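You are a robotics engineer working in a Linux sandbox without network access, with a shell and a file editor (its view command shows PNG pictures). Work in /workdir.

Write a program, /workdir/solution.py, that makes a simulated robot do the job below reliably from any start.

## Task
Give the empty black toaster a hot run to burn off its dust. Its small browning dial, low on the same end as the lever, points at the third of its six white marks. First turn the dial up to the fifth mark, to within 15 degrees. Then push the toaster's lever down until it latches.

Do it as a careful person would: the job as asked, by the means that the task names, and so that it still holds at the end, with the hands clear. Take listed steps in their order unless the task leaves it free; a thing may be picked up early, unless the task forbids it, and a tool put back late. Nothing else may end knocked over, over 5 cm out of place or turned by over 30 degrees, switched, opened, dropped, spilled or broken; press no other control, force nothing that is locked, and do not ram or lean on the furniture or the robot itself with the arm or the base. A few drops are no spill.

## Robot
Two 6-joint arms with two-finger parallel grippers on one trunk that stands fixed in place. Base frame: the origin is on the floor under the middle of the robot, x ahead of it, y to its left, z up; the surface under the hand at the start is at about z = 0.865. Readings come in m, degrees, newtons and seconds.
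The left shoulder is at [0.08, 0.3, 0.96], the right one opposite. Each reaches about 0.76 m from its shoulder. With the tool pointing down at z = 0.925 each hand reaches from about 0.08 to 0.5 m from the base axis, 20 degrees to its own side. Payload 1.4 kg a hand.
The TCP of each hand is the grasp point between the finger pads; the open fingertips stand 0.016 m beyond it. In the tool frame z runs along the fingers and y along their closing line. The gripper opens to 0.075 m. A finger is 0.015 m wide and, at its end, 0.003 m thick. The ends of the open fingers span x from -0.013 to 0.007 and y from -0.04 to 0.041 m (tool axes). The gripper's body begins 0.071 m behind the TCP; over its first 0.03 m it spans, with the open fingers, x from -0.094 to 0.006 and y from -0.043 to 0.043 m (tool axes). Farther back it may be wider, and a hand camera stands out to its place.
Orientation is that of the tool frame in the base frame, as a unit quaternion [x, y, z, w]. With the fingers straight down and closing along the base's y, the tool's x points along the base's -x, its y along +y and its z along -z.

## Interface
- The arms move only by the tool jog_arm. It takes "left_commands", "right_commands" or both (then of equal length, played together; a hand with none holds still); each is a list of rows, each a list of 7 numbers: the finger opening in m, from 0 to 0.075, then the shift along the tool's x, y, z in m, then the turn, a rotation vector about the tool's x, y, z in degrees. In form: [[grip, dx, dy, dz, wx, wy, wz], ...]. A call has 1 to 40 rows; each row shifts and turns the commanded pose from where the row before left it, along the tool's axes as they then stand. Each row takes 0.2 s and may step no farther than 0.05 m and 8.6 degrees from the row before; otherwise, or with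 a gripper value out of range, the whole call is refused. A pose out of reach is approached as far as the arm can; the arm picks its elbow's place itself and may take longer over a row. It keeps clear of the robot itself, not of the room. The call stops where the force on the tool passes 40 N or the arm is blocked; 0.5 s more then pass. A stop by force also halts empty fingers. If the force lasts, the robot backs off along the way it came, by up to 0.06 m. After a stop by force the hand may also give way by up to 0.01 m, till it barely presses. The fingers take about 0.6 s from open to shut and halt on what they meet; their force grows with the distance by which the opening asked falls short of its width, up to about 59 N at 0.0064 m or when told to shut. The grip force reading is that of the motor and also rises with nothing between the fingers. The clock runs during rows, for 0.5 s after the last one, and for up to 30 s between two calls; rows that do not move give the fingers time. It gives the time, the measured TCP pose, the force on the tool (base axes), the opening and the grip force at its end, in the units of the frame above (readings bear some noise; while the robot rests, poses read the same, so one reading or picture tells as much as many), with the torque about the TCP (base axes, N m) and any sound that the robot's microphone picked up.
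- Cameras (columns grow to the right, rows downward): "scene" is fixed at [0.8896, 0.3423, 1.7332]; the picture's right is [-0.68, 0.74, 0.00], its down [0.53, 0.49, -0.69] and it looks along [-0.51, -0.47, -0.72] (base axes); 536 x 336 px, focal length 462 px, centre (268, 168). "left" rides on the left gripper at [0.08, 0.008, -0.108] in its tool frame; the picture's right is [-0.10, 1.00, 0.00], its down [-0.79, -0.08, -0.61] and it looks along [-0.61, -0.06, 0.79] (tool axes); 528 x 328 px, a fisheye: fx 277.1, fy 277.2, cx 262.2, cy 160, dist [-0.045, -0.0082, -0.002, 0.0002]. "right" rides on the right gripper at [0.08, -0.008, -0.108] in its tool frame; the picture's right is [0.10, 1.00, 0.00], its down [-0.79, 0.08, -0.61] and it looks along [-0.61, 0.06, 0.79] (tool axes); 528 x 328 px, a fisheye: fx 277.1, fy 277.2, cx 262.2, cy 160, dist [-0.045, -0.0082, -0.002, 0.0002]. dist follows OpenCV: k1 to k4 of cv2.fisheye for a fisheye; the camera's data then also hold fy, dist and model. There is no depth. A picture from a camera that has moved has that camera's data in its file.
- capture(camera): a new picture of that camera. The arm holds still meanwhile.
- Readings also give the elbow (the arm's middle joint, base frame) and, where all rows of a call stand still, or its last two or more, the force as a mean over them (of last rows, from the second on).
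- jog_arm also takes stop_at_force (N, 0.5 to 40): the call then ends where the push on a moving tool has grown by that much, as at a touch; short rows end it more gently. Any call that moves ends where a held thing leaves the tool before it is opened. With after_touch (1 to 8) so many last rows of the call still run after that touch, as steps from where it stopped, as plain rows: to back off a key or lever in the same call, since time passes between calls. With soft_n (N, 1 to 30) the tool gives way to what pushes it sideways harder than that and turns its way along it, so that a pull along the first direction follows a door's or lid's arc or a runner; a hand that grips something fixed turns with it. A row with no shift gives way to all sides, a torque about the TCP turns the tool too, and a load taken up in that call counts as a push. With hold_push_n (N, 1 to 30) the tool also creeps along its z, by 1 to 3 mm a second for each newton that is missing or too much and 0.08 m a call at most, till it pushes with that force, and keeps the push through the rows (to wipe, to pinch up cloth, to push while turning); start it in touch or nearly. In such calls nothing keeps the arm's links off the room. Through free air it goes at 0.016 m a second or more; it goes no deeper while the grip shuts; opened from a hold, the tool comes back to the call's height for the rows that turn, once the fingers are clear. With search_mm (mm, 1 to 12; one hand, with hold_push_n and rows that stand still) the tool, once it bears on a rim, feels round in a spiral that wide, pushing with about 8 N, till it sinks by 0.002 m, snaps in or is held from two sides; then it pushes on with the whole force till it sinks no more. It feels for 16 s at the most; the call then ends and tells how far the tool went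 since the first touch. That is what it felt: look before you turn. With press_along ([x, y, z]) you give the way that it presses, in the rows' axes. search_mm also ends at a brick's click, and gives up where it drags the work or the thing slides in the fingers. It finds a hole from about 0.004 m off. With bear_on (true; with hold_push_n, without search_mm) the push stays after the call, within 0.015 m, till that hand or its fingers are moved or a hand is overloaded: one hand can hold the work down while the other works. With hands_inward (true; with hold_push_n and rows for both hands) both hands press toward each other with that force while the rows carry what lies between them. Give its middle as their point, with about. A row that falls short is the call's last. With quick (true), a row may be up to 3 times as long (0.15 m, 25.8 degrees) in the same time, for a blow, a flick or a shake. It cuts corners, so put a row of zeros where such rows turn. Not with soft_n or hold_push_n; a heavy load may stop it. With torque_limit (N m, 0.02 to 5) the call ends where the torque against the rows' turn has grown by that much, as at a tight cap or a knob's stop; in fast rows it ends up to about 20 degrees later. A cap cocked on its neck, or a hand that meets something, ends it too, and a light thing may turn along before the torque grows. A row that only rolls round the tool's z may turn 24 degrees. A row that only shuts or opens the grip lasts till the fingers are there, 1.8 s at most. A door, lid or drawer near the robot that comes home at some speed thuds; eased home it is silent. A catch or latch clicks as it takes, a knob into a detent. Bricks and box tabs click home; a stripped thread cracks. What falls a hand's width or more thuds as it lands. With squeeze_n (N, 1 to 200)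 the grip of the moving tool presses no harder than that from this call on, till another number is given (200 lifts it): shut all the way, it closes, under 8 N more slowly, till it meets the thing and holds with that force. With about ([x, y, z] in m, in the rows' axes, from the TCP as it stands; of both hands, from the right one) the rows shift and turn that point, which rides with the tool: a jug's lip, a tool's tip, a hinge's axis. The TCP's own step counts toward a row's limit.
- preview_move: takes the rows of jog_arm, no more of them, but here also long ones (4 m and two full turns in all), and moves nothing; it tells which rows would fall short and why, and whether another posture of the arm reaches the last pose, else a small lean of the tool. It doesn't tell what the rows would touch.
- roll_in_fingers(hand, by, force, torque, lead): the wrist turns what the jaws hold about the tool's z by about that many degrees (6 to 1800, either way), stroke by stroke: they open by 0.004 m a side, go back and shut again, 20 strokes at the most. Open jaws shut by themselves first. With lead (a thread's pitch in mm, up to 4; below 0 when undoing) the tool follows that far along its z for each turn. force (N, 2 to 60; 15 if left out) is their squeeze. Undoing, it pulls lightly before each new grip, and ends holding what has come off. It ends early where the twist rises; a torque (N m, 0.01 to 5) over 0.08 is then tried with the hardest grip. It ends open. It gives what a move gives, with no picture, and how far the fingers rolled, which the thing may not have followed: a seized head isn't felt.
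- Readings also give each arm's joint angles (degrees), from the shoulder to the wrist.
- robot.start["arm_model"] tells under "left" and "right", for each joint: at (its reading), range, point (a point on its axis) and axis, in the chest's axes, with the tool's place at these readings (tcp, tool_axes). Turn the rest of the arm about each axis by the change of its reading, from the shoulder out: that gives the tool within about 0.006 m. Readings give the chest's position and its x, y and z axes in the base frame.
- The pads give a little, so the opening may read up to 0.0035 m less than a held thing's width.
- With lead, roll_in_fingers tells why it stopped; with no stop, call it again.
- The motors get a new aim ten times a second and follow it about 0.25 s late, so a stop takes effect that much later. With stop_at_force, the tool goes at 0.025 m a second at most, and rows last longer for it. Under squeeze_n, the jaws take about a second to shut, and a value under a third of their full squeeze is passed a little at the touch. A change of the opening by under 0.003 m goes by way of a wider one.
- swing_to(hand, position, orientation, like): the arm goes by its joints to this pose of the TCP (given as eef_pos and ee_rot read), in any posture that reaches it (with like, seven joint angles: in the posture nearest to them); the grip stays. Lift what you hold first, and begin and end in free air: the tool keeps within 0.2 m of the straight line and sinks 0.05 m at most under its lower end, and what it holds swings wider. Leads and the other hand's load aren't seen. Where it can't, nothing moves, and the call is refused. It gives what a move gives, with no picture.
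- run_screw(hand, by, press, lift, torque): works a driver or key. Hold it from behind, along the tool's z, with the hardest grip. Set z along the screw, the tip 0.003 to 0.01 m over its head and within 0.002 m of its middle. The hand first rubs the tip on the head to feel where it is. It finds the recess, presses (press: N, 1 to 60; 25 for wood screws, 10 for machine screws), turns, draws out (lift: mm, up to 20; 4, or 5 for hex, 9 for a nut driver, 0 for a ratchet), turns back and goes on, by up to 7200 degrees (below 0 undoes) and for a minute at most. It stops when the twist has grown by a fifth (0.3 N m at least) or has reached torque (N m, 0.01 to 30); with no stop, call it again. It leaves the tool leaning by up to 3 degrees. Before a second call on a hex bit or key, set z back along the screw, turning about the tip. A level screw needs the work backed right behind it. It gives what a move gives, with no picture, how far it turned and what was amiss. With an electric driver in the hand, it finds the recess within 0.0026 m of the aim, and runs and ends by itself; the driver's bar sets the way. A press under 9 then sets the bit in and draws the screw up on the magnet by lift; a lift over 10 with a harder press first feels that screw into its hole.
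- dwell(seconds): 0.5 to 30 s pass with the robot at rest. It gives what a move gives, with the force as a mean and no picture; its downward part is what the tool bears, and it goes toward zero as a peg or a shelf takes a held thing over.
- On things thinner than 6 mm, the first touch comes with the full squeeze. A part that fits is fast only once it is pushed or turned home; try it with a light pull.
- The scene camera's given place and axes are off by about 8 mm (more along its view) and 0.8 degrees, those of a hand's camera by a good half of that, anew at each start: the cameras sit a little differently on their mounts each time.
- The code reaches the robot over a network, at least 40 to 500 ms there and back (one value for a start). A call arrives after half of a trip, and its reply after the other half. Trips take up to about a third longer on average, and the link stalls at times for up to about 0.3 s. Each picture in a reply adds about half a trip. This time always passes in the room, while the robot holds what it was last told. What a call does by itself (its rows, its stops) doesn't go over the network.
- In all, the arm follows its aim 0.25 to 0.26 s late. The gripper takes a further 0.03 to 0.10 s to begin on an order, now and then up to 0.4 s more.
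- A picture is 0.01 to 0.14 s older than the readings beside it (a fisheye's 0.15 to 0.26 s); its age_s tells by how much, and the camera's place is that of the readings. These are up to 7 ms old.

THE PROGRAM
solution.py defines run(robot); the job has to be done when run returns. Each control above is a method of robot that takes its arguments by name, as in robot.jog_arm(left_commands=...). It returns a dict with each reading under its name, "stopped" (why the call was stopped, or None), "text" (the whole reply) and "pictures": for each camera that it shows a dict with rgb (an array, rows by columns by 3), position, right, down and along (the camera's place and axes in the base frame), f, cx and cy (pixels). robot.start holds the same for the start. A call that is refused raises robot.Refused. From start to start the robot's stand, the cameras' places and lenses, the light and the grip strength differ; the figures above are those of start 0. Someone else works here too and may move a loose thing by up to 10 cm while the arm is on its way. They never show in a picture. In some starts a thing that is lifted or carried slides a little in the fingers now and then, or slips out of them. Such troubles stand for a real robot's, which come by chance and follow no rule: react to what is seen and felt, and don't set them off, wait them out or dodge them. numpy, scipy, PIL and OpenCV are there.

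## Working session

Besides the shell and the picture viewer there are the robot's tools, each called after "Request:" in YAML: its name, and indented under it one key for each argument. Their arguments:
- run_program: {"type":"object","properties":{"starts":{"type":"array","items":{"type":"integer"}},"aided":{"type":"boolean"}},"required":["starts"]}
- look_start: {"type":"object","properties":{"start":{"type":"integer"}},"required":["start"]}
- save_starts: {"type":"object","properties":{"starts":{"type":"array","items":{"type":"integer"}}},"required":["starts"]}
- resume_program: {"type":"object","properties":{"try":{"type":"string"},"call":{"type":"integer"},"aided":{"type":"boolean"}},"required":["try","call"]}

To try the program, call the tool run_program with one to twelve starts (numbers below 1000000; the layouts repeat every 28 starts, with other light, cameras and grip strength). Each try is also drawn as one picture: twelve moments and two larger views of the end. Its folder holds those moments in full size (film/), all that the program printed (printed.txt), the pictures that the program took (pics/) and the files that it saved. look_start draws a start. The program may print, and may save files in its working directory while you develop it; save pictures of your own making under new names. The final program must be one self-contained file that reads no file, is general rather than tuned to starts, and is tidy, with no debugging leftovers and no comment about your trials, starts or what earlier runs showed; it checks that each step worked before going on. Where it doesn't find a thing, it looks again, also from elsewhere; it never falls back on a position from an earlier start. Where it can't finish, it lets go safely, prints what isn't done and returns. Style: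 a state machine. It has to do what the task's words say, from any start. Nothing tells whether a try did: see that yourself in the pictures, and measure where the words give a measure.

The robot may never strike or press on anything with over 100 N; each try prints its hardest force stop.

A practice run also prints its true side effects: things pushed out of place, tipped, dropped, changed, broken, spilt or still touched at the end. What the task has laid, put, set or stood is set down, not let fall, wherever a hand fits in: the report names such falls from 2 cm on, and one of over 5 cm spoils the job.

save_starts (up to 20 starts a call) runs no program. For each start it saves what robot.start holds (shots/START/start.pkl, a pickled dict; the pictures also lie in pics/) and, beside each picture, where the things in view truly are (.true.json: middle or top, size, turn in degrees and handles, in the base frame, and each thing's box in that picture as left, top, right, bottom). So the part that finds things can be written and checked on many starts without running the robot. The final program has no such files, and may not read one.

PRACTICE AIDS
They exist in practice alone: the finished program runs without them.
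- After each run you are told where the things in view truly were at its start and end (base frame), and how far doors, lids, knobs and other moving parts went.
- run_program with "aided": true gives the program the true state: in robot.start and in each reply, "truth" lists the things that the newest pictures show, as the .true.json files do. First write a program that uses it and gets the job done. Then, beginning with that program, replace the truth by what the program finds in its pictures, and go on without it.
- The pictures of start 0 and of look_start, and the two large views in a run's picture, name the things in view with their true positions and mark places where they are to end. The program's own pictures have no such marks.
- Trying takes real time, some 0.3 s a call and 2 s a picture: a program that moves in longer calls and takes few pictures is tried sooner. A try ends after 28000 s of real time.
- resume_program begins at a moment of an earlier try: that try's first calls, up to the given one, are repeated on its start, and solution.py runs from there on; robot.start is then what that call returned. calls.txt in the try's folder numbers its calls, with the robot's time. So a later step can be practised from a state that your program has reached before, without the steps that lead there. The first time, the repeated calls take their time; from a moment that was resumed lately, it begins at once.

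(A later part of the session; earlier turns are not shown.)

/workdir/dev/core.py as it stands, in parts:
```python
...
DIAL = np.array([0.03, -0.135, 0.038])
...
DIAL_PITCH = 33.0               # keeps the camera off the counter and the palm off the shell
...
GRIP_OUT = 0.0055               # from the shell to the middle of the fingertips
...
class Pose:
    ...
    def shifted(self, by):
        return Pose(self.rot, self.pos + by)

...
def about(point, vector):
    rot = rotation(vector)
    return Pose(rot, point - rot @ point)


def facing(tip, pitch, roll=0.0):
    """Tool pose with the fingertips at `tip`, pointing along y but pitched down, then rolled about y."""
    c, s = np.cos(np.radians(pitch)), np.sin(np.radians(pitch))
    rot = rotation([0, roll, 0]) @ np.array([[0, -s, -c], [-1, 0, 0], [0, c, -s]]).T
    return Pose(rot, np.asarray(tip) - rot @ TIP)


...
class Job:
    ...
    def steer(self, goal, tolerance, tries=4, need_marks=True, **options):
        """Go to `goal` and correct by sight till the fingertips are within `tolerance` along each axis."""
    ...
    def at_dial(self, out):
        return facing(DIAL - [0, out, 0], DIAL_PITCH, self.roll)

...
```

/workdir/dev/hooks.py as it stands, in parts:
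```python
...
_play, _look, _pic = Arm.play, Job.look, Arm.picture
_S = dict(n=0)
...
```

```bash
cd /workdir; cat dev/core.py
```

```text
"""Turn the toaster's browning dial up to its fifth mark, then latch its lever.

The slot plate in the scene picture tells roughly where the toaster stands. The
hand camera then fixes it against the fingertips, by its outline and the marks
round the dial, and does so anew before every step close to it.

Toaster frame: the origin is on the counter under its middle; facing the lever
end, x runs to the right, y into the toaster and z up. Units: m, degrees, N.
"""
import itertools

import cv2
import numpy as np
from scipy import ndimage
from scipy.optimize import least_squares
from scipy.spatial import ConvexHull
from scipy.spatial.transform import Rotation

COUNTER_Z = 0.865

# The toaster. Dial angles run clockwise from the first mark, which is on top.
HEIGHT = 0.19
SECTIONS = [  # height, half width and half length of the shell's rounded sections
    (0.0015, 0.0860, 0.1356), (0.02, 0.0864, 0.1396), (0.09, 0.0848, 0.1388),
    (0.14, 0.0832, 0.1369), (0.168, 0.0813, 0.1330), (0.182, 0.0789, 0.1261),
    (HEIGHT, 0.0767, 0.1122)]
SQUARENESS = 3.67
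PLATE_HALF = (0.0525, 0.093)
SLOT_SPAN, SLOT_HALF_LENGTH = (0.012, 0.044), 0.085
DIAL = np.array([0.03, -0.135, 0.038])
DIAL_DEPTH = 0.011
DIAL_WIDTH = 0.022
MARK_RADIUS, MARK_SIZE = 0.0224, 0.005
MARK_ANGLES = 50.0 * np.arange(6)
LEVER_TOP = np.array([0.0, -0.150, 0.165])
LEVER_TRAVEL = 0.076

# The hand, in the tool frame; a finger's y is counted from its pad.
FULL_GAP = 0.075
TIP = np.array([-0.0015, 0.0, 0.016])
TIP_CORNER = np.array([0.004, 0.0015, 0.016])
FINGER = np.array([
    [0.004, 0, 0.016], [-0.007, 0, 0.016], [0.004, 0.003, 0.016], [0.005, 0.016, -0.024],
    [0.005, 0.024, -0.046], [0.005, 0.026, -0.06], [0.005, 0, -0.062],
    [-0.06, 0, -0.056], [-0.06, 0.024, -0.056]])
PALM = np.array(list(itertools.product((0.006, -0.09), (-0.045, 0.045), (-0.063, -0.12))))

# The job.
GOAL_ANGLE = MARK_ANGLES[4]
GOAL_AIM, GOAL_LIMIT = 4.0, 11.0
DIAL_PITCH = 33.0               # keeps the camera off the counter and the palm off the shell
ROLL_RANGE = (26.0, 60.0)       # keeps the palm off the lever and the counter
DIAL_GAP = 0.044
DIAL_SQUEEZE = 15.0
GRIP_OUT = 0.0055               # from the shell to the middle of the fingertips
LEVER_PITCH = 24.0


def ring(radius, angles, out=0.0):
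    """Points round the dial's axis, `out` in front of the shell."""
    a = np.radians(angles)
    x, z = radius * np.sin(a), radius * np.cos(a)
    return DIAL + np.stack([x, np.full_like(x, -out), z], axis=-1)


def shell_points():
    a = (np.arange(48) + 0.5) * 2 * np.pi / 48
    c, s = np.cos(a), np.sin(a)
    r = (abs(c) ** SQUARENESS + abs(s) ** SQUARENESS) ** (-1 / SQUARENESS)
    return np.concatenate([np.c_[w * r * c, l * r * s, np.full(48, z)] for z, w, l in SECTIONS])


MARKS = ring(MARK_RADIUS, MARK_ANGLES)
SHELL = shell_points()


# ---------------------------------------------------------------- geometry

class Pose:
    """A rigid motion; calling it on points carries them into the outer frame."""

    def __init__(self, rot=np.eye(3), pos=(0.0, 0.0, 0.0)):
        self.rot, self.pos = rot, np.asarray(pos, float)

    def __call__(self, points):
        return np.asarray(points) @ self.rot.T + self.pos

    def __matmul__(self, other):
        return Pose(self.rot @ other.rot, self(other.pos))

    def inv(self):
        return Pose(self.rot.T, -self.rot.T @ self.pos)

    def shifted(self, by):
        return Pose(self.rot, self.pos + by)

    def turn(self):
        return Rotation.from_matrix(self.rot).as_rotvec(degrees=True)


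def rotation(vector):
    return Rotation.from_rotvec(vector, degrees=True).as_matrix()


def about(point, vector):
    rot = rotation(vector)
    return Pose(rot, point - rot @ point)


def facing(tip, pitch, roll=0.0):
    """Tool pose with the fingertips at `tip`, pointing along y but pitched down, then rolled about y."""
    c, s = np.cos(np.radians(pitch)), np.sin(np.radians(pitch))
    rot = rotation([0, roll, 0]) @ np.array([[0, -s, -c], [-1, 0, 0], [0, c, -s]]).T
    return Pose(rot, np.asarray(tip) - rot @ TIP)


class Picture:
    """A grey picture with its lens; `pose` is the camera's place as read."""

    def __init__(self, data):
        self.grey = data["rgb"].astype(np.float32).mean(axis=2)
        axes = np.array([data["right"], data["down"], data["along"]]).T
        self.pose = Pose(Rotation.from_matrix(axes).as_matrix(), data["position"])
        self.focal = np.array([data["f"], data.get("fy", data["f"])])
        self.centre = np.array([data["cx"], data["cy"]])
        self.dist = data.get("dist")

    def _stretch(self, angle):
        return np.polyval([*self.dist[::-1], 1.0], angle ** 2)

    def project(self, points):
        """Pixels of points given in the camera frame."""
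        xy, z = points[..., :2], points[..., 2:]
        if self.dist is None:
            return self.centre + self.focal * xy / np.maximum(z, 1e-6)
        r = np.maximum(np.linalg.norm(xy, axis=-1, keepdims=True), 1e-9)
        angle = np.arctan2(r, z)
        return self.centre + self.focal * xy / r * angle * self._stretch(angle)

    def rays(self, pixels):
        """Directions, in the camera frame, of a hand camera's pixels."""
        xy = (pixels - self.centre) / self.focal
        angle = r = np.maximum(np.linalg.norm(xy, axis=-1, keepdims=True), 1e-9)
        for _ in range(10):
            angle = r / self._stretch(angle)
        return np.c_[xy / r * np.sin(angle), np.cos(angle)]

    def blurred(self, sigma):
        return cv2.GaussianBlur(self.grey, (0, 0), sigma)


def sample(image, pixels, order=1, outside=0):
    return ndimage.map_coordinates(image, [pixels[..., 1], pixels[..., 0]], order=order, cval=outside)


# ---------------------------------------------------------------- seeing

def find_plate(picture):
    """The toaster's pose by the bright plate round its slots, lever end towards the robot; or None."""
    image = picture.blurred(0.7)

    def grid(half_x, half_y, cell):
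        nx, ny = round(half_x / cell), round(half_y / cell)
        return np.meshgrid(cell * np.arange(-nx, nx + 1), cell * np.arange(-ny, ny + 1))

    def search(middle, half, yaws, cell):
        x, y = np.abs(grid(PLATE_HALF[0] + 0.014, PLATE_HALF[1] + 0.014, cell))
        model = np.where((x < PLATE_HALF[0]) & (y < PLATE_HALF[1]), 1.0, 0.25)
        model[(x > SLOT_SPAN[0]) & (x < SLOT_SPAN[1]) & (y < SLOT_HALF_LENGTH)] = 0.0
        model = cv2.GaussianBlur(model.astype(np.float32), (0, 0), 0.003 / cell)
        model = (model - model.mean()) / (model.std() * model.size)
        box = model.shape[::-1]
        x, y = grid(half, half, cell)
        plane = np.dstack([x, y, np.zeros_like(x)])
        best = (-1.0, middle, 0.0)
        for yaw in yaws:
            points = Pose(rotation([0, 0, yaw]), middle)(plane)
            pixels = picture.project(picture.pose.inv()(points)).astype(np.float32)
            top = cv2.remap(image, pixels[..., 0], pixels[..., 1], cv2.INTER_LINEAR)
            variance = cv2.blur(top ** 2, box) - cv2.blur(top, box) ** 2
            _, score, _, (i, j) = cv2.minMaxLoc(cv2.filter2D(top, -1, model) / np.sqrt(variance + 25))
            if score > best[0]:
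                best = (score, points[j, i], yaw)
        return best

    _, middle, yaw = search(np.array([0.6, 0.0, COUNTER_Z + HEIGHT]), 0.6, np.arange(0, 180, 4), 0.004)
    score, middle, yaw = search(middle, 0.13, yaw + np.arange(-4, 4.1, 0.5), 0.002)
    if score < 0.6:
        return None
    if rotation([0, 0, yaw])[:2, 1] @ middle[:2] < 0:
        yaw += 180
    return Pose(rotation([0, 0, yaw]), middle - [0, 0, HEIGHT])


def find_mount(picture, tool):
    """The camera's true place in the tool frame, by the open fingertips over the counter; or None."""
    mount = tool.inv() @ picture.pose
    corners = (TIP_CORNER + [0, FULL_GAP / 2, 0]) * [[1, -1, 1], [1, 1, 1]]
    image, seen = picture.blurred(0.8), []
    for u, v in picture.project(mount.inv()(corners)).astype(int):
        window = cv2.resize(image[v - 32:v + 50, u - 34:u + 35], None, fx=4, fy=4,
                            interpolation=cv2.INTER_CUBIC)
        dark, light = np.percentile(window, 3), np.median(window[:40])
        labels, _ = ndimage.label(window < dark + 0.45 * (light - dark))
        at_bottom = labels[-1][labels[-1] > 0]
        if light < 1.3 * dark or not len(at_bottom):
            return None
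        rows, columns = np.nonzero(labels == np.bincount(at_bottom).argmax())
        top = rows.min()
        seen.append([u - 34.5 + (columns[rows < top + 8].mean() + 0.5) / 4, v - 32.5 + top / 4])
    fit = least_squares(lambda by: (picture.project(mount.shifted(by).inv()(corners)) - seen).ravel(),
                        np.zeros(3))
    if np.abs(fit.fun).max() > 2.5 or np.linalg.norm(fit.x) > 0.025:
        return None
    return mount.shifted(fit.x)


def hidden_pixels(picture, mount, gap):
    """Mask of what the hand itself and the lens's dark rim cover."""
    rows, columns = np.indices(picture.grey.shape)
    mask = np.uint8(np.hypot(columns - picture.centre[0], rows - picture.centre[1]) > 0.9 * picture.focal[0])
    finger = FINGER + [0, gap / 2, 0]
    for part in (finger, finger * [1, -1, 1], PALM):
        lines = np.concatenate([np.linspace(a, b, 6) for a, b in itertools.combinations(part, 2)])
        cv2.fillConvexPoly(mask, cv2.convexHull(np.int32(picture.project(mount.inv()(lines)))), 1)
    return mask


def bright_spots(picture, hidden, size):
    """Middles of the bright specks, about `size` pixels tall, that lie on a dark ground."""
    smooth = picture.blurred(0.22 * size)
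    ground = cv2.medianBlur(np.uint8(picture.grey), int(1.5 * size) * 2 + 1).astype(np.float32)
    relief, sharp = smooth - ground, picture.blurred(0.6) - ground
    h = round(0.75 * size)
    dy, dx = np.mgrid[-h:h + 1, -h:h + 1]
    disc = np.hypot(dx, dy) <= h + 0.3
    rim = disc & (np.hypot(dx, dy) > h - 0.7)
    peaks = (relief == ndimage.maximum_filter(relief, int(size / 2) * 2 + 1)) & (relief > 6)
    peaks &= ground < np.percentile(picture.grey[40:-40, 60:-60], [10, 85]).mean()
    peaks &= cv2.dilate(hidden, np.ones((h, h))) == 0
    spots = []
    for v, u in np.argwhere(peaks[h:-h, h:-h]) + h:
        window = np.s_[v - h:v + h + 1, u - h:u + h + 1]
        contrast = smooth[v, u] - np.percentile(smooth[window][rim], 80)
        if contrast > 3:
            weight = np.clip(sharp[window] - 0.3 * sharp[window][disc].max(), 0, None) * disc
            spots.append((contrast, u + np.average(dx, weights=weight), v + np.average(dy, weights=weight)))
    return np.array(sorted(spots, reverse=True)[:60]).reshape(-1, 3)[:, 1:]


def find_marks(picture, hidden, camera, within):
    """The dial's marks (points and pixels) up to `within` from where a camera at `camera` expects them."""
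    size = max(MARK_SIZE * picture.focal[0] / np.linalg.norm(DIAL - camera.pos), 4.5)
    pixels = bright_spots(picture, hidden, size)
    rays = picture.rays(pixels) @ camera.rot.T
    hits = camera.pos + rays * (DIAL[1] - camera.pos[1]) / np.maximum(rays[:, 1:2], 1e-3)
    near = np.linalg.norm(hits - DIAL, axis=1) < within + MARK_RADIUS
    pixels, spots = pixels[near], hits[near, 0] + 1j * hits[near, 2]
    model = MARKS[:, 0] + 1j * MARKS[:, 2]
    best, found = 3.3, (MARKS[:0], pixels[:0])
    for a, b in itertools.combinations(range(len(model)), 2):
        scale = (spots[None] - spots[:, None]) / (model[b] - model[a])
        for i, j in np.argwhere((abs(scale) > 0.55) & (abs(scale) < 1.7) & (abs(np.angle(scale)) < 0.38)):
            miss = abs((spots - spots[i]) / scale[i, j] - (model - model[a])[:, None]) / 0.003
            score = np.clip(1 - miss.min(axis=1) ** 2, 0, None).sum()
            if score > best:
                met = miss.min(axis=1) < 1
                best, found = score, (MARKS[met], pixels[miss.argmin(axis=1)[met]])
    return found


def find_outline(picture, hidden, camera, reach):
    """Dark-to-light edges within `reach` pixels of the shell's outline.

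    Gives the shell's points, the edges' pixels, their normals, and how many places were looked at.
    """
    seen = camera.inv()(SHELL)
    aimed = seen @ Rotation.align_vectors([seen.mean(axis=0)], [[0, 0, 1]])[0].as_matrix()
    first = ConvexHull(aimed[:, :2] / aimed[:, 2:]).vertices
    corners = picture.project(seen[first])
    lengths = np.r_[0, np.cumsum(np.linalg.norm(np.roll(corners, -1, axis=0) - corners, axis=1))]
    place = np.interp(np.arange(0, lengths[-1], 5), lengths, np.arange(len(lengths)))
    side = place.astype(int)
    along = (SHELL[np.roll(first, -1)] - SHELL[first])[side]
    points = SHELL[first][side] + along * (place - side)[:, None]
    pixels = picture.project(camera.inv()(points))
    tangents = picture.project(camera.inv()(points + 0.01 * along)) - pixels
    normals = tangents[:, ::-1] * [1, -1] / np.linalg.norm(tangents, axis=1, keepdims=True)

    steps = np.arange(-reach - 4, reach + 4.1, 0.5)
    lines = pixels[:, None] + steps[:, None] * normals[:, None]
    free = ~sample(hidden, lines, order=0, outside=1).any(axis=1)
    points, pixels, normals = points[free], pixels[free], normals[free]
    profile = sample(picture.blurred(0.8), lines[free])
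    rise = profile[:, 4:] - profile[:, :-4]
    row, peak = np.arange(len(rise)), rise[:, 6:-6].argmax(axis=1) + 6
    around = peak[:, None] + np.arange(-3, 4)
    weight = np.clip(rise[row[:, None], around] - 0.5 * rise[row, peak][:, None], 1e-6, None)
    pixels = pixels + normals * np.average(steps[around + 2], axis=1, weights=weight)[:, None]
    clear = (rise[row, peak] > 12) & (profile[row, peak + 8] > 1.35 * profile[row, peak - 4])
    return points[clear], pixels[clear], normals[clear], len(row)


def fix_camera(picture, hidden, expected, within, slack):
    """The camera's pose in the toaster frame and the number of marks seen; or None.

    The guess `expected` may be off by `within` in place and is trusted to about `slack` degrees.
    """
    marks, mark_pixels = find_marks(picture, hidden, expected, within)

    def moved(x):
        return Pose(rotation(x[:3]) @ expected.rot, expected.pos + x[3:] / 1000)

    def mark_errors(x):
        return (picture.project(moved(x).inv()(marks)) - mark_pixels).ravel()

    def edge_errors(x, points, pixels, normals):
        return ((picture.project(moved(x).inv()(points)) - pixels) * normals).sum(axis=1)

    def errors(x, *edges):
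        of_edges = edge_errors(x, *edges) if edges else []
        return np.r_[mark_errors(x) / 0.35, np.arcsinh(of_edges), x[:3] / slack, x[3:] / (1000 * within)]

    x = least_squares(errors, np.zeros(6)).x
    for reach in (10, 6, 3) if len(marks) else (20, 12, 6, 3):
        if moved(x).pos[1] > DIAL[1] - 0.06:
            return None
        *edges, tried = find_outline(picture, hidden, moved(x), reach)
        x = least_squares(errors, x, args=edges).x
    fitting = (abs(edge_errors(x, *edges)) < 1.5).sum()
    if fitting < max(0.4 * tried, 12 if len(marks) else 30) or (abs(mark_errors(x)) > 2.5).any():
        return None
    return moved(x), len(marks)


def read_pointer(picture, hidden, camera):
    """The angle of the white line on the dial's face, or None."""
    angles = np.arange(0.0, 360.0, 2.0)
    radii = np.linspace(0.0055, 0.009, 5)[:, None]
    pixels = picture.project(camera.inv()(ring(radii, angles, DIAL_DEPTH)))
    face = sample(picture.blurred(0.6), pixels)
    face = (face - np.median(face)) * (1 - sample(hidden, pixels, order=0, outside=1))
    line = np.median(face, axis=0)
    offset = (angles - angles[line.argmax()] + 180) % 360 - 180
    if line.max() < max(10, 1.6 * line[abs(offset) > 35].max()):
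        return None
    weight = np.clip(face.mean(axis=0) - 0.35 * line.max(), 0, None) * (abs(offset) < 30)
    angle = angles[line.argmax()] + np.average(offset, weights=weight + 1e-9)
    return (angle + 55) % 360 - 55


# ---------------------------------------------------------------- moving

class Arm:
    """One arm. Moves are reckoned from the measured pose, so repeating one takes up the joints' lag."""

    def __init__(self, robot, side):
        self.robot, self.side = robot, side
        self.reply = robot.start
        self.grip = FULL_GAP

    def reading(self, name):
        return self.reply[f"{self.side}_{name}"]

    @property
    def pose(self):
        return Pose(Rotation.from_quat(self.reading("ee_rot")).as_matrix(), self.reading("eef_pos"))

    def play(self, rows, **options):
        """Run the rows and two still ones; true if nothing stopped them."""
        rows = [[self.grip, *map(float, row)] for row in rows + [np.zeros(6)] * 2]
        for first in range(0, len(rows), 40):
            self.reply = self.robot.jog_arm(**{f"{self.side}_commands": rows[first:first + 40]}, **options)
            if self.reply["stopped"]:
                return False
        return True

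    def move(self, *goals, step=0.025, turn=5.0, **options):
        rows, here = [], self.pose
        for goal in goals:
            leg = here.inv() @ goal
            count = int(max(np.linalg.norm(leg.pos) / step, np.linalg.norm(leg.turn()) / turn)) + 1
            shift, twist = leg.pos / count, leg.turn() / count
            rows += [np.r_[rotation(twist * k).T @ shift, twist] for k in range(count)]
            here = goal
        return self.play(rows, **options)

    def set_grip(self, gap, **options):
        self.grip = gap
        return self.play([np.zeros(6)] * 2, **options)

    def picture(self, camera=None):
        camera = camera or self.side
        return Picture(self.robot.capture(camera=camera)["pictures"][camera])


# ---------------------------------------------------------------- the job

class Job:
    """The state machine: each state is a method that returns the next state, or None at the end."""

    def __init__(self, robot):
        self.robot = robot
        self.arm = Arm(robot, "left")
        self.mount = None       # the camera in the tool frame
        self.toaster = None     # the toaster frame, in the base frame as the arm reads it
        self.angle = None       # the dial's angle in the last picture
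        self.roll = ROLL_RANGE[0]
        self.stroke = 0.0

    @property
    def tool(self):
        return self.toaster.inv() @ self.arm.pose

    @property
    def tip(self):
        return self.tool(TIP)

    def go(self, *goals, **options):
        return self.arm.move(*(self.toaster @ goal for goal in goals), **options)

    def look(self, within=0.03, slack=1.5, need_marks=True):
        """Fix the toaster and read its dial in a new picture; true if the toaster was found."""
        picture = self.arm.picture()
        hidden = hidden_pixels(picture, self.mount, self.arm.reading("finger_gap"))
        fix = fix_camera(picture, hidden, self.tool @ self.mount, within, slack)
        self.angle = None
        if fix is None or (need_marks and not fix[1]):
            return False
        self.toaster = self.arm.pose @ self.mount @ fix[0].inv()
        if fix[1]:
            self.angle = read_pointer(picture, hidden, fix[0])
        return True

    def steer(self, goal, tolerance, tries=4, need_marks=True, **options):
        """Go to `goal` and correct by sight till the fingertips are within `tolerance` along each axis."""
        for _ in range(tries):
            self.go(goal, **options)
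            if not self.look(need_marks=need_marks):
                return False
            if (abs(self.tip - goal(TIP)) < tolerance).all() and np.linalg.norm((goal.inv() @ self.tool).turn()) < 3:
                return True
        return False

    def at_dial(self, out):
        return facing(DIAL - [0, out, 0], DIAL_PITCH, self.roll)

    def calibrate(self):
        self.arm.move(self.arm.pose.shifted([0, 0, 0.12]))
        self.mount = find_mount(self.arm.picture(), self.arm.pose)
        return self.locate if self.mount else None

    def locate(self):
        self.toaster = find_plate(self.arm.picture("scene"))
        return self.view if self.toaster else None

    def view(self):
        self.go(facing([0.015, -0.32, 0.12], 38))
        if not self.look(within=0.17, slack=5):
            return None
        self.go(facing([0.02, -0.23, 0.075], 35, 10))
        if not self.look(within=0.12, slack=3):
            return None
        return self.plan

    def plan(self):
        remaining = GOAL_ANGLE - self.angle
        if abs(remaining) < GOAL_AIM:
            return self.lever
        self.stroke = remaining / np.ceil(abs(remaining) / (ROLL_RANGE[1] - ROLL_RANGE[0] + 1))
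        self.roll = ROLL_RANGE[0] + max(-self.stroke, 0)
        return self.grip

    def grip(self):
        self.arm.grip = DIAL_GAP
        if not self.steer(self.at_dial(0.04).shifted([0, 0, 0.006]), [0.006, 0.008, 0.008]):
            return None
        if not self.steer(self.at_dial(0.02), [0.004, 0.005, 0.004], step=0.008):
            return None
        if not self.steer(self.at_dial(GRIP_OUT), [0.003, 0.0018, 0.004], step=0.005, stop_at_force=18):
            return None
        self.arm.set_grip(0.0, squeeze_n=DIAL_SQUEEZE)
        self.look(need_marks=False)
        return self.turn

    def turn(self):
        start = self.tool
        self.go(*(about(DIAL, [0, a, 0]) @ start for a in np.linspace(0, self.stroke, 11)[1:]))
        self.look(need_marks=False)
        self.arm.set_grip(DIAL_GAP)
        self.look()
        self.go(self.tool.shifted([0, -0.04, 0.006]), step=0.012)
        if not self.look():
            return None
        return self.plan

    def lever(self):
        self.go(facing([0.01, -0.22, 0.08], LEVER_PITCH))
        self.look()
        self.arm.set_grip(0.0)
        self.go(facing([0.0, -0.2, 0.18], LEVER_PITCH))
        self.look(need_marks=False)
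        if not self.steer(facing(LEVER_TOP + [0, 0, 0.022], LEVER_PITCH), [0.005, 0.003, 0.006], need_marks=False):
            return None
        for _ in range(16):
            goal = LEVER_TOP.copy()
            goal[2] = self.tip[2] - 0.01
            self.go(facing(goal, LEVER_PITCH), step=0.005)
            self.look(need_marks=False)
            if "click" in self.arm.reply["text"] or self.arm.reading("ft_force")[2] > 28:
                break
        self.go(self.tool.shifted([0, -0.003, 0.04]), step=0.01)
        self.look(need_marks=False)
        self.go(self.tool.shifted([0, -0.07, 0.0]))
        self.arm.set_grip(FULL_GAP)
        self.go(facing([0.0, -0.24, 0.12], 40))
        self.look()
        self.arm.picture("scene")
        return None


def run(robot):
    state = Job(robot).calibrate
    while state:
        state = state()
```

```bash
cd /workdir; cat dev/hooks.py; ls dev runs; cat dev/kin.py; cat dev/clear.py
```

```text
# ---- development hooks
import pickle
np.set_printoptions(precision=1, suppress=True, linewidth=200)
_play, _look, _pic = Arm.play, Job.look, Arm.picture
_S = dict(n=0)
def play(self, rows, **o):
    r = _play(self, rows, **o)
    known = ('left_', 'right_', 'chest', 't:', 'left joints', 'right joints')
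    extra = [l for l in self.reply['text'].split('\n') if not l.startswith(known)]
    keys = {k: v for k, v in self.reply.items() if not k.startswith(('left', 'right', 'chest')) and k not in ('text', 't', 'truth', 'pictures', 'stopped')}
    print('  jog t=%.1f n=%d' % (self.reply['t'], len(rows)), 'F', self.reading('ft_force'), 'gap', self.reading('finger_gap'), self.reading('finger_force'), 'elbow', self.reading('joint angles')[3], extra or '', keys or '')
    for t in self.reply.get('truth', []):
        if t['name'] in ('toaster browning dial', 'toaster lever'): print('      true', t['name'][8:], t['now'], end='')
        if t['name'] == 'toaster': print('      true', t['centre'], t['yaw'], end='')
    if self.reply.get('truth'): print()
    return r
def picture(self, camera=None):
    camera = camera or self.side
    r = self.robot.capture(camera=camera); _S['data'] = r['pictures'][camera]; _S['truth'] = r.get('truth')
    return Picture(_S['data'])
def look(self, *a, **k):
    before = self.tool
    ok = _look(self, *a, **k); _S['n'] += 1
    T = self.tool; z = T.rot[:, 2]; y = T.rot[:, 1]
    tr = {t['name']: t for t in _S['truth'] or []}
    print('look', _S['n'], ok, 'tip-dial', (self.tip - DIAL) * 1000, 'tip-lever', (self.tip - LEVER_TOP) * 1000, 'pitch %.1f roll %.1f yaw %.1f' % (np.degrees(np.arccos(z[1])), np.degrees(np.arctan2(y[2], -y[0])), np.degrees(np.arcsin(y[1]))),
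          'jump', (self.tip - before(TIP)) * 1000, Pose(T.rot @ before.rot.T).turn(), 'angle', self.angle and round(self.angle, 1),
          [tr[n]['now'] for n in ('toaster browning dial', 'toaster lever') if n in tr] or '', (tr['toaster']['centre'], tr['toaster']['yaw']) if 'toaster' in tr else '')
    pk = lambda P: (P.rot, P.pos)
    pickle.dump(dict(data=_S['data'], ok=ok, before=pk(before), after=pk(T), mount=pk(self.mount), read=pk(self.arm.pose), gap=self.arm.reading('finger_gap'), args=(a, k), angle=self.angle, truth=_S['truth'], state=_S.get('state'), t=self.arm.reply['t']), open('look%03d.pkl' % _S['n'], 'wb'))
    return ok
Arm.play, Job.look, Arm.picture = play, look, picture
def _wrap(name):
    f = getattr(Job, name)
    def g(self):
        print('==', name); _S['state'] = name
        return f(self)
    g.__name__ = name
    setattr(Job, name, g)
import inspect
for _n, _f in list(vars(Job).items()):
    if inspect.isfunction(_f) and _f.__code__.co_argcount == 1 and not _n.startswith('_') and _n != 'look': _wrap(_n)
dev:
ba.pkl
ba.py
base.py
cam.py
clear.py
core.py
grip.png
hooks.py
kin.py
m1.py
m2.py
m3.py
m4.py
sheet.py
sheet0.png
sheet1.png
sheet2.png
t1.py
tips.py
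truth.py
v.png
v2.png
views.pkl
vis.py

runs:
003_start0
004_start1
004_start2
004_start3
004_start4
004_start5
004_start7
import numpy as np, pickle
from scipy.spatial.transform import Rotation as Rot
from scipy.optimize import least_squares
S=pickle.load(open('/workdir/shots/0/start.pkl','rb'))
class Arm:
    def __init__(s,m,chest):
        s.at=np.array(m['at']); s.rng=np.array(m['range']); s.pt=np.array(m['point'])+chest; s.ax=np.array(m['axis'])
        s.tcp=np.array(m['tcp'])+chest; s.R0=Rot.from_matrix(np.array(m['tool_axes']).T).as_matrix()
    def fk(s,q,pts=False):
        R=np.eye(3); t=np.zeros(3); P=[]
        for i in range(7):
            P.append(R@s.pt[i]+t)
            if i==2: continue
            r=Rot.from_rotvec(s.ax[i]/np.linalg.norm(s.ax[i])*np.radians(q[i]-s.at[i])).as_matrix()
            t=R@(s.pt[i]-r@s.pt[i])+t; R=R@r
        if pts: return R@s.tcp+t,R@s.R0,np.array(P)
        return R@s.tcp+t,R@s.R0
    def ik(s,p,R,q0=None):
        idx=[0,1,3,4,5,6]; q=np.array(s.at if q0 is None else q0,float)
        def f(x):
            q[idx]=x; pp,RR=s.fk(q)
            return np.r_[pp-p,0.2*Rot.from_matrix(RR@R.T).as_rotvec()]
        r=least_squares(f,np.clip(q[idx],s.rng[idx,0]+.1,s.rng[idx,1]-.1),bounds=(s.rng[idx,0],s.rng[idx,1]))
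        q[idx]=r.x
        return q.copy(),np.linalg.norm(r.fun)
L=Arm(S['arm_model']['left'],np.array([0,0,0.96]))
def toolR(yaw,alpha,phi):
    T=Rot.from_euler('z',yaw,degrees=True).as_matrix()
    c,s=np.cos(np.radians(alpha)),np.sin(np.radians(alpha))
    R=np.array([[0,-s,-c],[-1,0,0],[0,c,-s]]).T
    return T@Rot.from_euler('y',phi,degrees=True).as_matrix()@R
if __name__=='__main__':
    for d in ([0.548,-0.039,0.903],[0.598,-0.089,0.903],[0.598,-0.039,0.903]):
        for al in (25,35,45):
            for ph in (-60,-30,0,30,60):
                R=toolR(-140,al,ph); q,e=L.ik(np.array(d),R)
                print(d,al,ph,np.round(q),round(e,4),np.round(L.fk(q,True)[2][3:,2]-0.865,3))
from kin import *
import itertools
def hand_pts(gap):
    prof=np.array([[0.004,0.016],[-0.007,0.016],[-0.05,-0.033],[-0.068,-0.047],[-0.09,-0.055],[-0.09,-0.07],[0.005,-0.07],[0.005,-0.058],[0.005,-0.024]])
    th=[0.003,0.003,0.02,0.024,0.026,0.026,0.026,0.026,0.016]
    P=[]
    for s in (1,-1):
        for k in (0,1):
            Q=np.array([[x,s*(gap/2+k*t),z] for (x,z),t in zip(prof,th)])
            P.append(np.concatenate([np.linspace(Q[i],Q[(i+1)%len(Q)],8) for i in range(len(Q))]))
    B=np.array([[x,y,z] for x in np.linspace(-0.094,0.006,6) for y in np.linspace(-0.043,0.043,10) for z in (-0.071,-0.1)])
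    P=np.concatenate(P+[B]); return P
def sd_box(P,c,h):
    d=abs(P-c)-h; return np.linalg.norm(np.maximum(d,0),axis=1)+np.minimum(d.max(1),0)
for al in (28,31,34,37):
    for ph in (0,10,20,30,45,55,62,70):
        R=toolR(0,al,ph); tip=np.array([0.03,-0.138,0.038])+0*R[:,0]
        t=tip-R@[-0.007,0,0.016]
        P=hand_pts(0.04)@R.T+t; far=hand_pts(0.04)[:,2]<-0.03
        cam=t+R@[0.086,0.008,-0.116]
        face=np.where(abs(P[:,0])<0.085,-0.135*(1-np.minimum(abs(P[:,0])/0.085,1)**4)**.25-P[:,1],1)
        print(al,ph,'table %.0f cam %.0f face %.0f lever %.0f cancel %.0f'%(1000*P[:,2].min(),1000*(cam[2]-0.015),1000*face[far].min(),1000*sd_box(P,[0,-0.148,0.159],[0.02,0.014,0.007]).min(),1000*sd_box(P,[-0.03,-0.137,0.038],[0.007,0.003,0.007]).min()))
```

```bash
cd /workdir; cat dev/core.py dev/hooks.py > solution.py; python -c "import solution"
```

```text
(no output)
```

Request:
run_program:
  starts: [0]
  aided: true

```text
start 0: the program crashed; ended at 3 s after 3 calls; force stops 0; side effects: none; picture: runs/005_start0/film.png
truly, at the start (base frame, m): toaster browning dial middle [0.549, -0.04, 0.903], turned to 100.0 degrees (shut 0.0, open 250.0); toaster lever middle [0.642, -0.104, 0.991], slid to -0.0 (shut 0.0, open 0.076); toaster middle [0.662, -0.128, 0.96], turned -140.0 degrees; slice of bread middle [0.644, -0.51, 0.894]; measuring jug middle [0.655, 0.49, 0.937], turned -130.0 degrees; toaster cancel button middle [0.597, -0.004, 0.903], slid to -0.0 (shut 0.0, open 0.002); wooden board middle [0.735, -0.53, 0.876], turned -2.0 degrees; rice beaker middle [0.815, 0.4, 0.92], turned -90.0 degrees; teaspoon middle [0.75, 0.58, 0.872], turned -85.0 degrees; mug middle [0.62, 0.665, 0.912], turned -150.0 degrees
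truly, at the end (base frame, m): toaster browning dial middle [0.549, -0.04, 0.903], turned to 100.0 degrees (shut 0.0, open 250.0); toaster lever middle [0.642, -0.104, 0.991], slid to -0.0 (shut 0.0, open 0.076); toaster middle [0.662, -0.128, 0.96], turned -140.0 degrees; slice of bread middle [0.644, -0.51, 0.894]; measuring jug middle [0.655, 0.49, 0.937], turned -130.0 degrees; toaster cancel button middle [0.597, -0.004, 0.903], slid to -0.0 (shut 0.0, open 0.002); wooden board middle [0.735, -0.53, 0.876], turned -2.0 degrees; rice beaker middle [0.815, 0.4, 0.92], turned -90.0 degrees
truly, parts that move: toaster browning dial turns from 0 (shut) to 250 (open) degrees: 100 at the start, 100 to 100 on the way, 100 at the end; toaster lever slides from 0 (shut) to 76 (open) mm: -0 at the start, -0 to -0 on the way, -0 at the end; toaster cancel button slides from 0 (shut) to 2 (open) mm: -0 at the start, -0 to -0 on the way, -0 at the end
== calibrate
  jog t=2.0 n=5 F [-5.1, -0.7, -2.6] gap 0.075 0.1 elbow 67.6  
      true browning dial 100.0      true lever -0.0      true [0.662, -0.128, 0.96] -140.0
== locate
== view
Traceback (most recent call last):
  File "solution.py", line 525, in run
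    state = state()
  File "solution.py", line 564, in g
    return f(self)
  File "solution.py", line 458, in view
    self.go(facing([0.015, -0.32, 0.12], 38))
    ~~~~~~~^^^^^^^^^^^^^^^^^^^^^^^^^^^^^^^^^^
TypeError: _wrap.<locals>.g() takes 1 positional argument but 2 were given
```

```bash
cd /workdir; sed -i "s/and _n != 'look': _wrap/and _n not in ('look', 'go'): _wrap/" dev/hooks.py; cat dev/core.py dev/hooks.py > solution.py; python -c "import solution"
```

```text
(no output)
```

Request:
run_program:
  starts: [0]
  aided: true

```text
start 0: the program ran to its end; ended at 19 s after 17 calls; force stops 0; side effects: none; picture: runs/006_start0/film.png
truly, at the start (base frame, m): toaster browning dial middle [0.549, -0.04, 0.903], turned to 100.0 degrees (shut 0.0, open 250.0); toaster lever middle [0.642, -0.104, 0.991], slid to -0.0 (shut 0.0, open 0.076); toaster middle [0.662, -0.128, 0.96], turned -140.0 degrees; slice of bread middle [0.644, -0.51, 0.894]; measuring jug middle [0.655, 0.49, 0.937], turned -130.0 degrees; toaster cancel button middle [0.597, -0.004, 0.903], slid to -0.0 (shut 0.0, open 0.002); wooden board middle [0.735, -0.53, 0.876], turned -2.0 degrees; rice beaker middle [0.815, 0.4, 0.92], turned -90.0 degrees; teaspoon middle [0.75, 0.58, 0.872], turned -85.0 degrees; mug middle [0.62, 0.665, 0.912], turned -150.0 degrees
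truly, at the end (base frame, m): toaster browning dial middle [0.549, -0.04, 0.903], turned to 100.0 degrees (shut 0.0, open 250.0); toaster lever middle [0.642, -0.104, 0.991], slid to -0.0 (shut 0.0, open 0.076); toaster cancel button middle [0.597, -0.004, 0.903], slid to -0.0 (shut 0.0, open 0.002); toaster middle [0.662, -0.128, 0.96], turned -140.0 degrees; slice of bread middle [0.644, -0.51, 0.894]; dial middle [0.85, -0.155, 0.913], turned to 0.0 degrees (shut 0.0, open 355.0); wooden board middle [0.735, -0.53, 0.876], turned -2.0 degrees; toaster cord middle [0.903, -0.201, 0.915]; spray bottle middle [0.935, 0.125, 1.0], turned -12.0 degrees; spray bottle trigger middle [0.899, 0.133, 1.09], turned to -0.0 degrees (shut 0.0, open 20.0)
truly, parts that move: toaster browning dial turns from 0 (shut) to 250 (open) degrees: 100 at the start, 100 to 100 on the way, 100 at the end; toaster lever slides from 0 (shut) to 76 (open) mm: -0 at the start, -0 to -0 on the way, -0 at the end; toaster cancel button slides from 0 (shut) to 2 (open) mm: -0 at the start, -0 to -0 on the way, -0 at the end; dial turns from 0 (shut) to 355 (open) degrees: 0 at the start, 0 to 0 on the way, 0 at the end; spray bottle trigger turns from 0 (shut) to 20 (open) degrees: -0 at the start, -0 to -0 on the way, -0 at the end
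ew
  jog t=7.2 n=14 F [2.5, -0.8, -0.1] gap 0.075 0.0 elbow 111.0  
      true browning dial 100.0      true lever -0.0      true [0.662, -0.128, 0.96] -140.0
look 1 True tip-dial [ -15.  -178.5   73.6] tip-lever [  15.  -163.5  -53.4] pitch 41.7 roll -0.7 yaw -0.6 jump [ 4.   6.6 -3.3] [-2.7 -0.1 -0.5] angle 99.6 [100.0, -0.0] ([0.662, -0.128, 0.96], -140.0)
  jog t=9.6 n=4 F [-2.2, 2.0, -0.5] gap 0.075 0.1 elbow 111.6  
      true browning dial 100.0      true lever -0.0      true [0.662, -0.128, 0.96] -140.0
look 2 True tip-dial [ -8.4 -93.6  41.3] tip-lever [ 21.6 -78.6 -85.7] pitch 34.5 roll 9.9 yaw 1.3 jump [-2.4  3.7  0.5] [-0.4  0.  -0.3] angle 98.2 [100.0, -0.0] ([0.662, -0.128, 0.96], -140.0)
== plan
== grip
  jog t=11.9 n=4 F [-3.0, 3.9, 0.2] gap 0.044 0.1 elbow 108.8  
      true browning dial 100.0      true lever -0.0      true [0.662, -0.128, 0.96] -140.0
look 3 True tip-dial [ -1.  -39.5   4.6] tip-lever [  29.   -24.5 -122.4] pitch 33.1 roll 26.2 yaw -0.3 jump [-1.2  2.4  0.3] [0.3 0.2 0.2] angle 99.3 [100.0, -0.0] ([0.662, -0.128, 0.96], -140.0)
  jog t=13.9 n=3 F [-2.5, 2.9, -0.1] gap 0.044 0.1 elbow 102.9  
      true browning dial 100.0      true lever -0.0      true [0.662, -0.128, 0.96] -140.0
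look 4 True tip-dial [ -2.9 -15.6   6.1] tip-lever [  27.1   -0.6 -120.9] pitch 32.3 roll 26.3 yaw -0.7 jump [-0.5  0.8  0.9] [-0.   0.   0.3] angle 98.9 [100.0, -0.0] ([0.662, -0.128, 0.96], -140.0)
  jog t=15.5 n=1 F [1.4, 0.5, 1.3] gap 0.044 0.1 elbow 102.9  
      true browning dial 100.0      true lever -0.0      true [0.662, -0.128, 0.96] -140.0
look 5 True tip-dial [ -1.  -15.5   5.7] tip-lever [  29.    -0.5 -121.3] pitch 32.3 roll 26.3 yaw -0.4 jump [-0.1 -0.2 -0.2] [ 0.  -0.1  0.1] angle 99.7 [100.0, -0.0] ([0.662, -0.128, 0.96], -140.0)
  jog t=17.1 n=1 F [2.1, -1.1, 1.2] gap 0.044 0.0 elbow 104.2  
      true browning dial 100.0      true lever -0.0      true [0.662, -0.128, 0.96] -140.0
look 6 True tip-dial [  1.  -22.1  -4.2] tip-lever [  31.    -7.1 -131.2] pitch 33.0 roll 26.1 yaw 0.5 jump [ 0.3 -0.1 -0.3] [ 0.4  0.2 -0.5] angle 100.0 [100.0, -0.0] ([0.662, -0.128, 0.96], -140.0)
  jog t=18.8 n=1 F [-1.6, 1.6, -0.3] gap 0.044 0.1 elbow 104.1  
      true browning dial 100.0      true lever -0.0      true [0.662, -0.128, 0.96] -140.0
look 7 True tip-dial [  1.  -23.   -5.1] tip-lever [  31.    -8.  -132.1] pitch 33.4 roll 26.1 yaw 0.4 jump [ 0.1 -0.1  0.1] [ 0.  -0.1 -0.1] angle 99.8 [100.0, -0.0] ([0.662, -0.128, 0.96], -140.0)
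```

```bash
cd /workdir; ls runs/006_start0 runs/006_start0/pics; cat runs/006_start0/calls.txt | cut -c1-300; python - <<'E'
import pickle
S=pickle.load(open('shots/0/start.pkl','rb'))
print(S['arm_model']['left'])
E
```

```text
runs/006_start0:
calls.txt
film
film.png
look001.pkl
look002.pkl
look003.pkl
look004.pkl
look005.pkl
look006.pkl
look007.pkl
pics
printed.txt
solution.py

runs/006_start0/pics:
000_left.json
000_left.png
000_right.json
000_right.png
000_scene.json
000_scene.png
002_left.json
002_left.png
003_scene.json
003_scene.png
005_left.json
005_left.png
008_left.json
008_left.png
010_left.json
010_left.png
013_left.json
013_left.png
015_left.json
015_left.png
017_left.json
017_left.png
019_left.json
019_left.png
1 2.0 s jog_arm
2 2.2 s capture
3 2.5 s capture
4 7.2 s jog_arm
5 7.6 s capture
6 9.6 s jog_arm
7 9.8 s capture
8 11.9 s jog_arm
9 12.0 s capture
10 13.9 s jog_arm
11 14.0 s capture
12 15.5 s jog_arm
13 15.6 s capture
14 17.1 s jog_arm
15 17.3 s capture
16 18.8 s jog_arm
17 19.0 s capture
{'at': [0.29, 26.67, 0.0, 93.07, 59.94, 89.56, -0.29], 'range': [[-148.0, 173.0], [-88.0, 118.0], [0.0, 0.0], [2.0, 175.0], [-88.0, 88.0], [2.0, 178.0], [-118.0, 118.0]], 'point': [[0.06, 0.3, -0.0409], [0.08, 0.2999, 0.0], [0.08, 0.2999, 0.0], [0.1985, 0.2993, 0.2359], [0.441, 0.298, 0.1665], [0.4809, 0.2978, 0.0927], [0.4416, 0.2978, 0.0572]], 'axis': [[0.0, 0.0, -1.0], [0.0051, 1.0, 0.0], [0.0, 0.0, 0.0], [0.0051, 1.0, 0.0], [0.0051, 1.0, 0.0], [1.0, -0.0051, 0.0056], [-0.0056, 0.0076, 1.0]], 'slides': [False, False, False, False, False, False, False], 'tcp': [0.3983, 0.2972, -0.074], 'tool_axes': [[-0.9999, 0.0103, -0.0056], [0.0103, 0.9999, -0.0076], [0.0056, -0.0076, -1.0]]}
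```

```bash
cd /workdir; python - <<'E'
s=open('dev/core.py').read()
s=s.replace('''GRIP_OUT = 0.0055               # from the shell to the middle of the fingertips
''','''GRIP_OUT = 0.0055               # from the shell to the middle of the fingertips
GRIP_DROP = 0.005               # the pitched pads reach up from the tips, so these pass under the axis
''')
s=s.replace('''        return facing(DIAL - [0, out, 0], DIAL_PITCH, self.roll)
''','''        return about(DIAL, [0, self.roll, 0]) @ facing(DIAL - [0, out, GRIP_DROP], DIAL_PITCH)
''')
s=s.replace('''        if not self.steer(self.at_dial(0.04).shifted([0, 0, 0.006]), [0.006, 0.008, 0.008]):
            return None
        if not self.steer(self.at_dial(0.02), [0.004, 0.005, 0.004], step=0.008):
            return None
        if not self.steer(self.at_dial(GRIP_OUT), [0.003, 0.0018, 0.004], step=0.005, stop_at_force=18):
            return None
''','''        if not self.steer(self.at_dial(0.04).shifted([0, 0, 0.004]), [0.007, 0.008, 0.008]):
            return None
        if not self.steer(self.at_dial(0.02), [0.005, 0.007, 0.007], step=0.008):
            return None
        if not self.steer(self.at_dial(GRIP_OUT), [0.005, 0.0025, 0.007], step=0.005):
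            return None
''')
open('dev/core.py','w').write(s)
h=open('dev/hooks.py').read()
h=h.replace('''    r = _play(self, rows, **o)
''','''    r = _play(self, rows, **o)
    _S.setdefault('log', []).append(dict(rows=np.array(rows), grip=self.grip, opt=o, state=_S.get('state'), reply={k: v for k, v in self.reply.items() if k not in ('pictures',)}))
    pickle.dump(dict(start={k: v for k, v in self.robot.start.items() if k != 'pictures'}, log=_S['log']), open('jogs.pkl', 'wb'))
''')
open('dev/hooks.py','w').write(h)
E
cat dev/core.py dev/hooks.py > solution.py; python -c "import solution"
```

```text
(no output)
```

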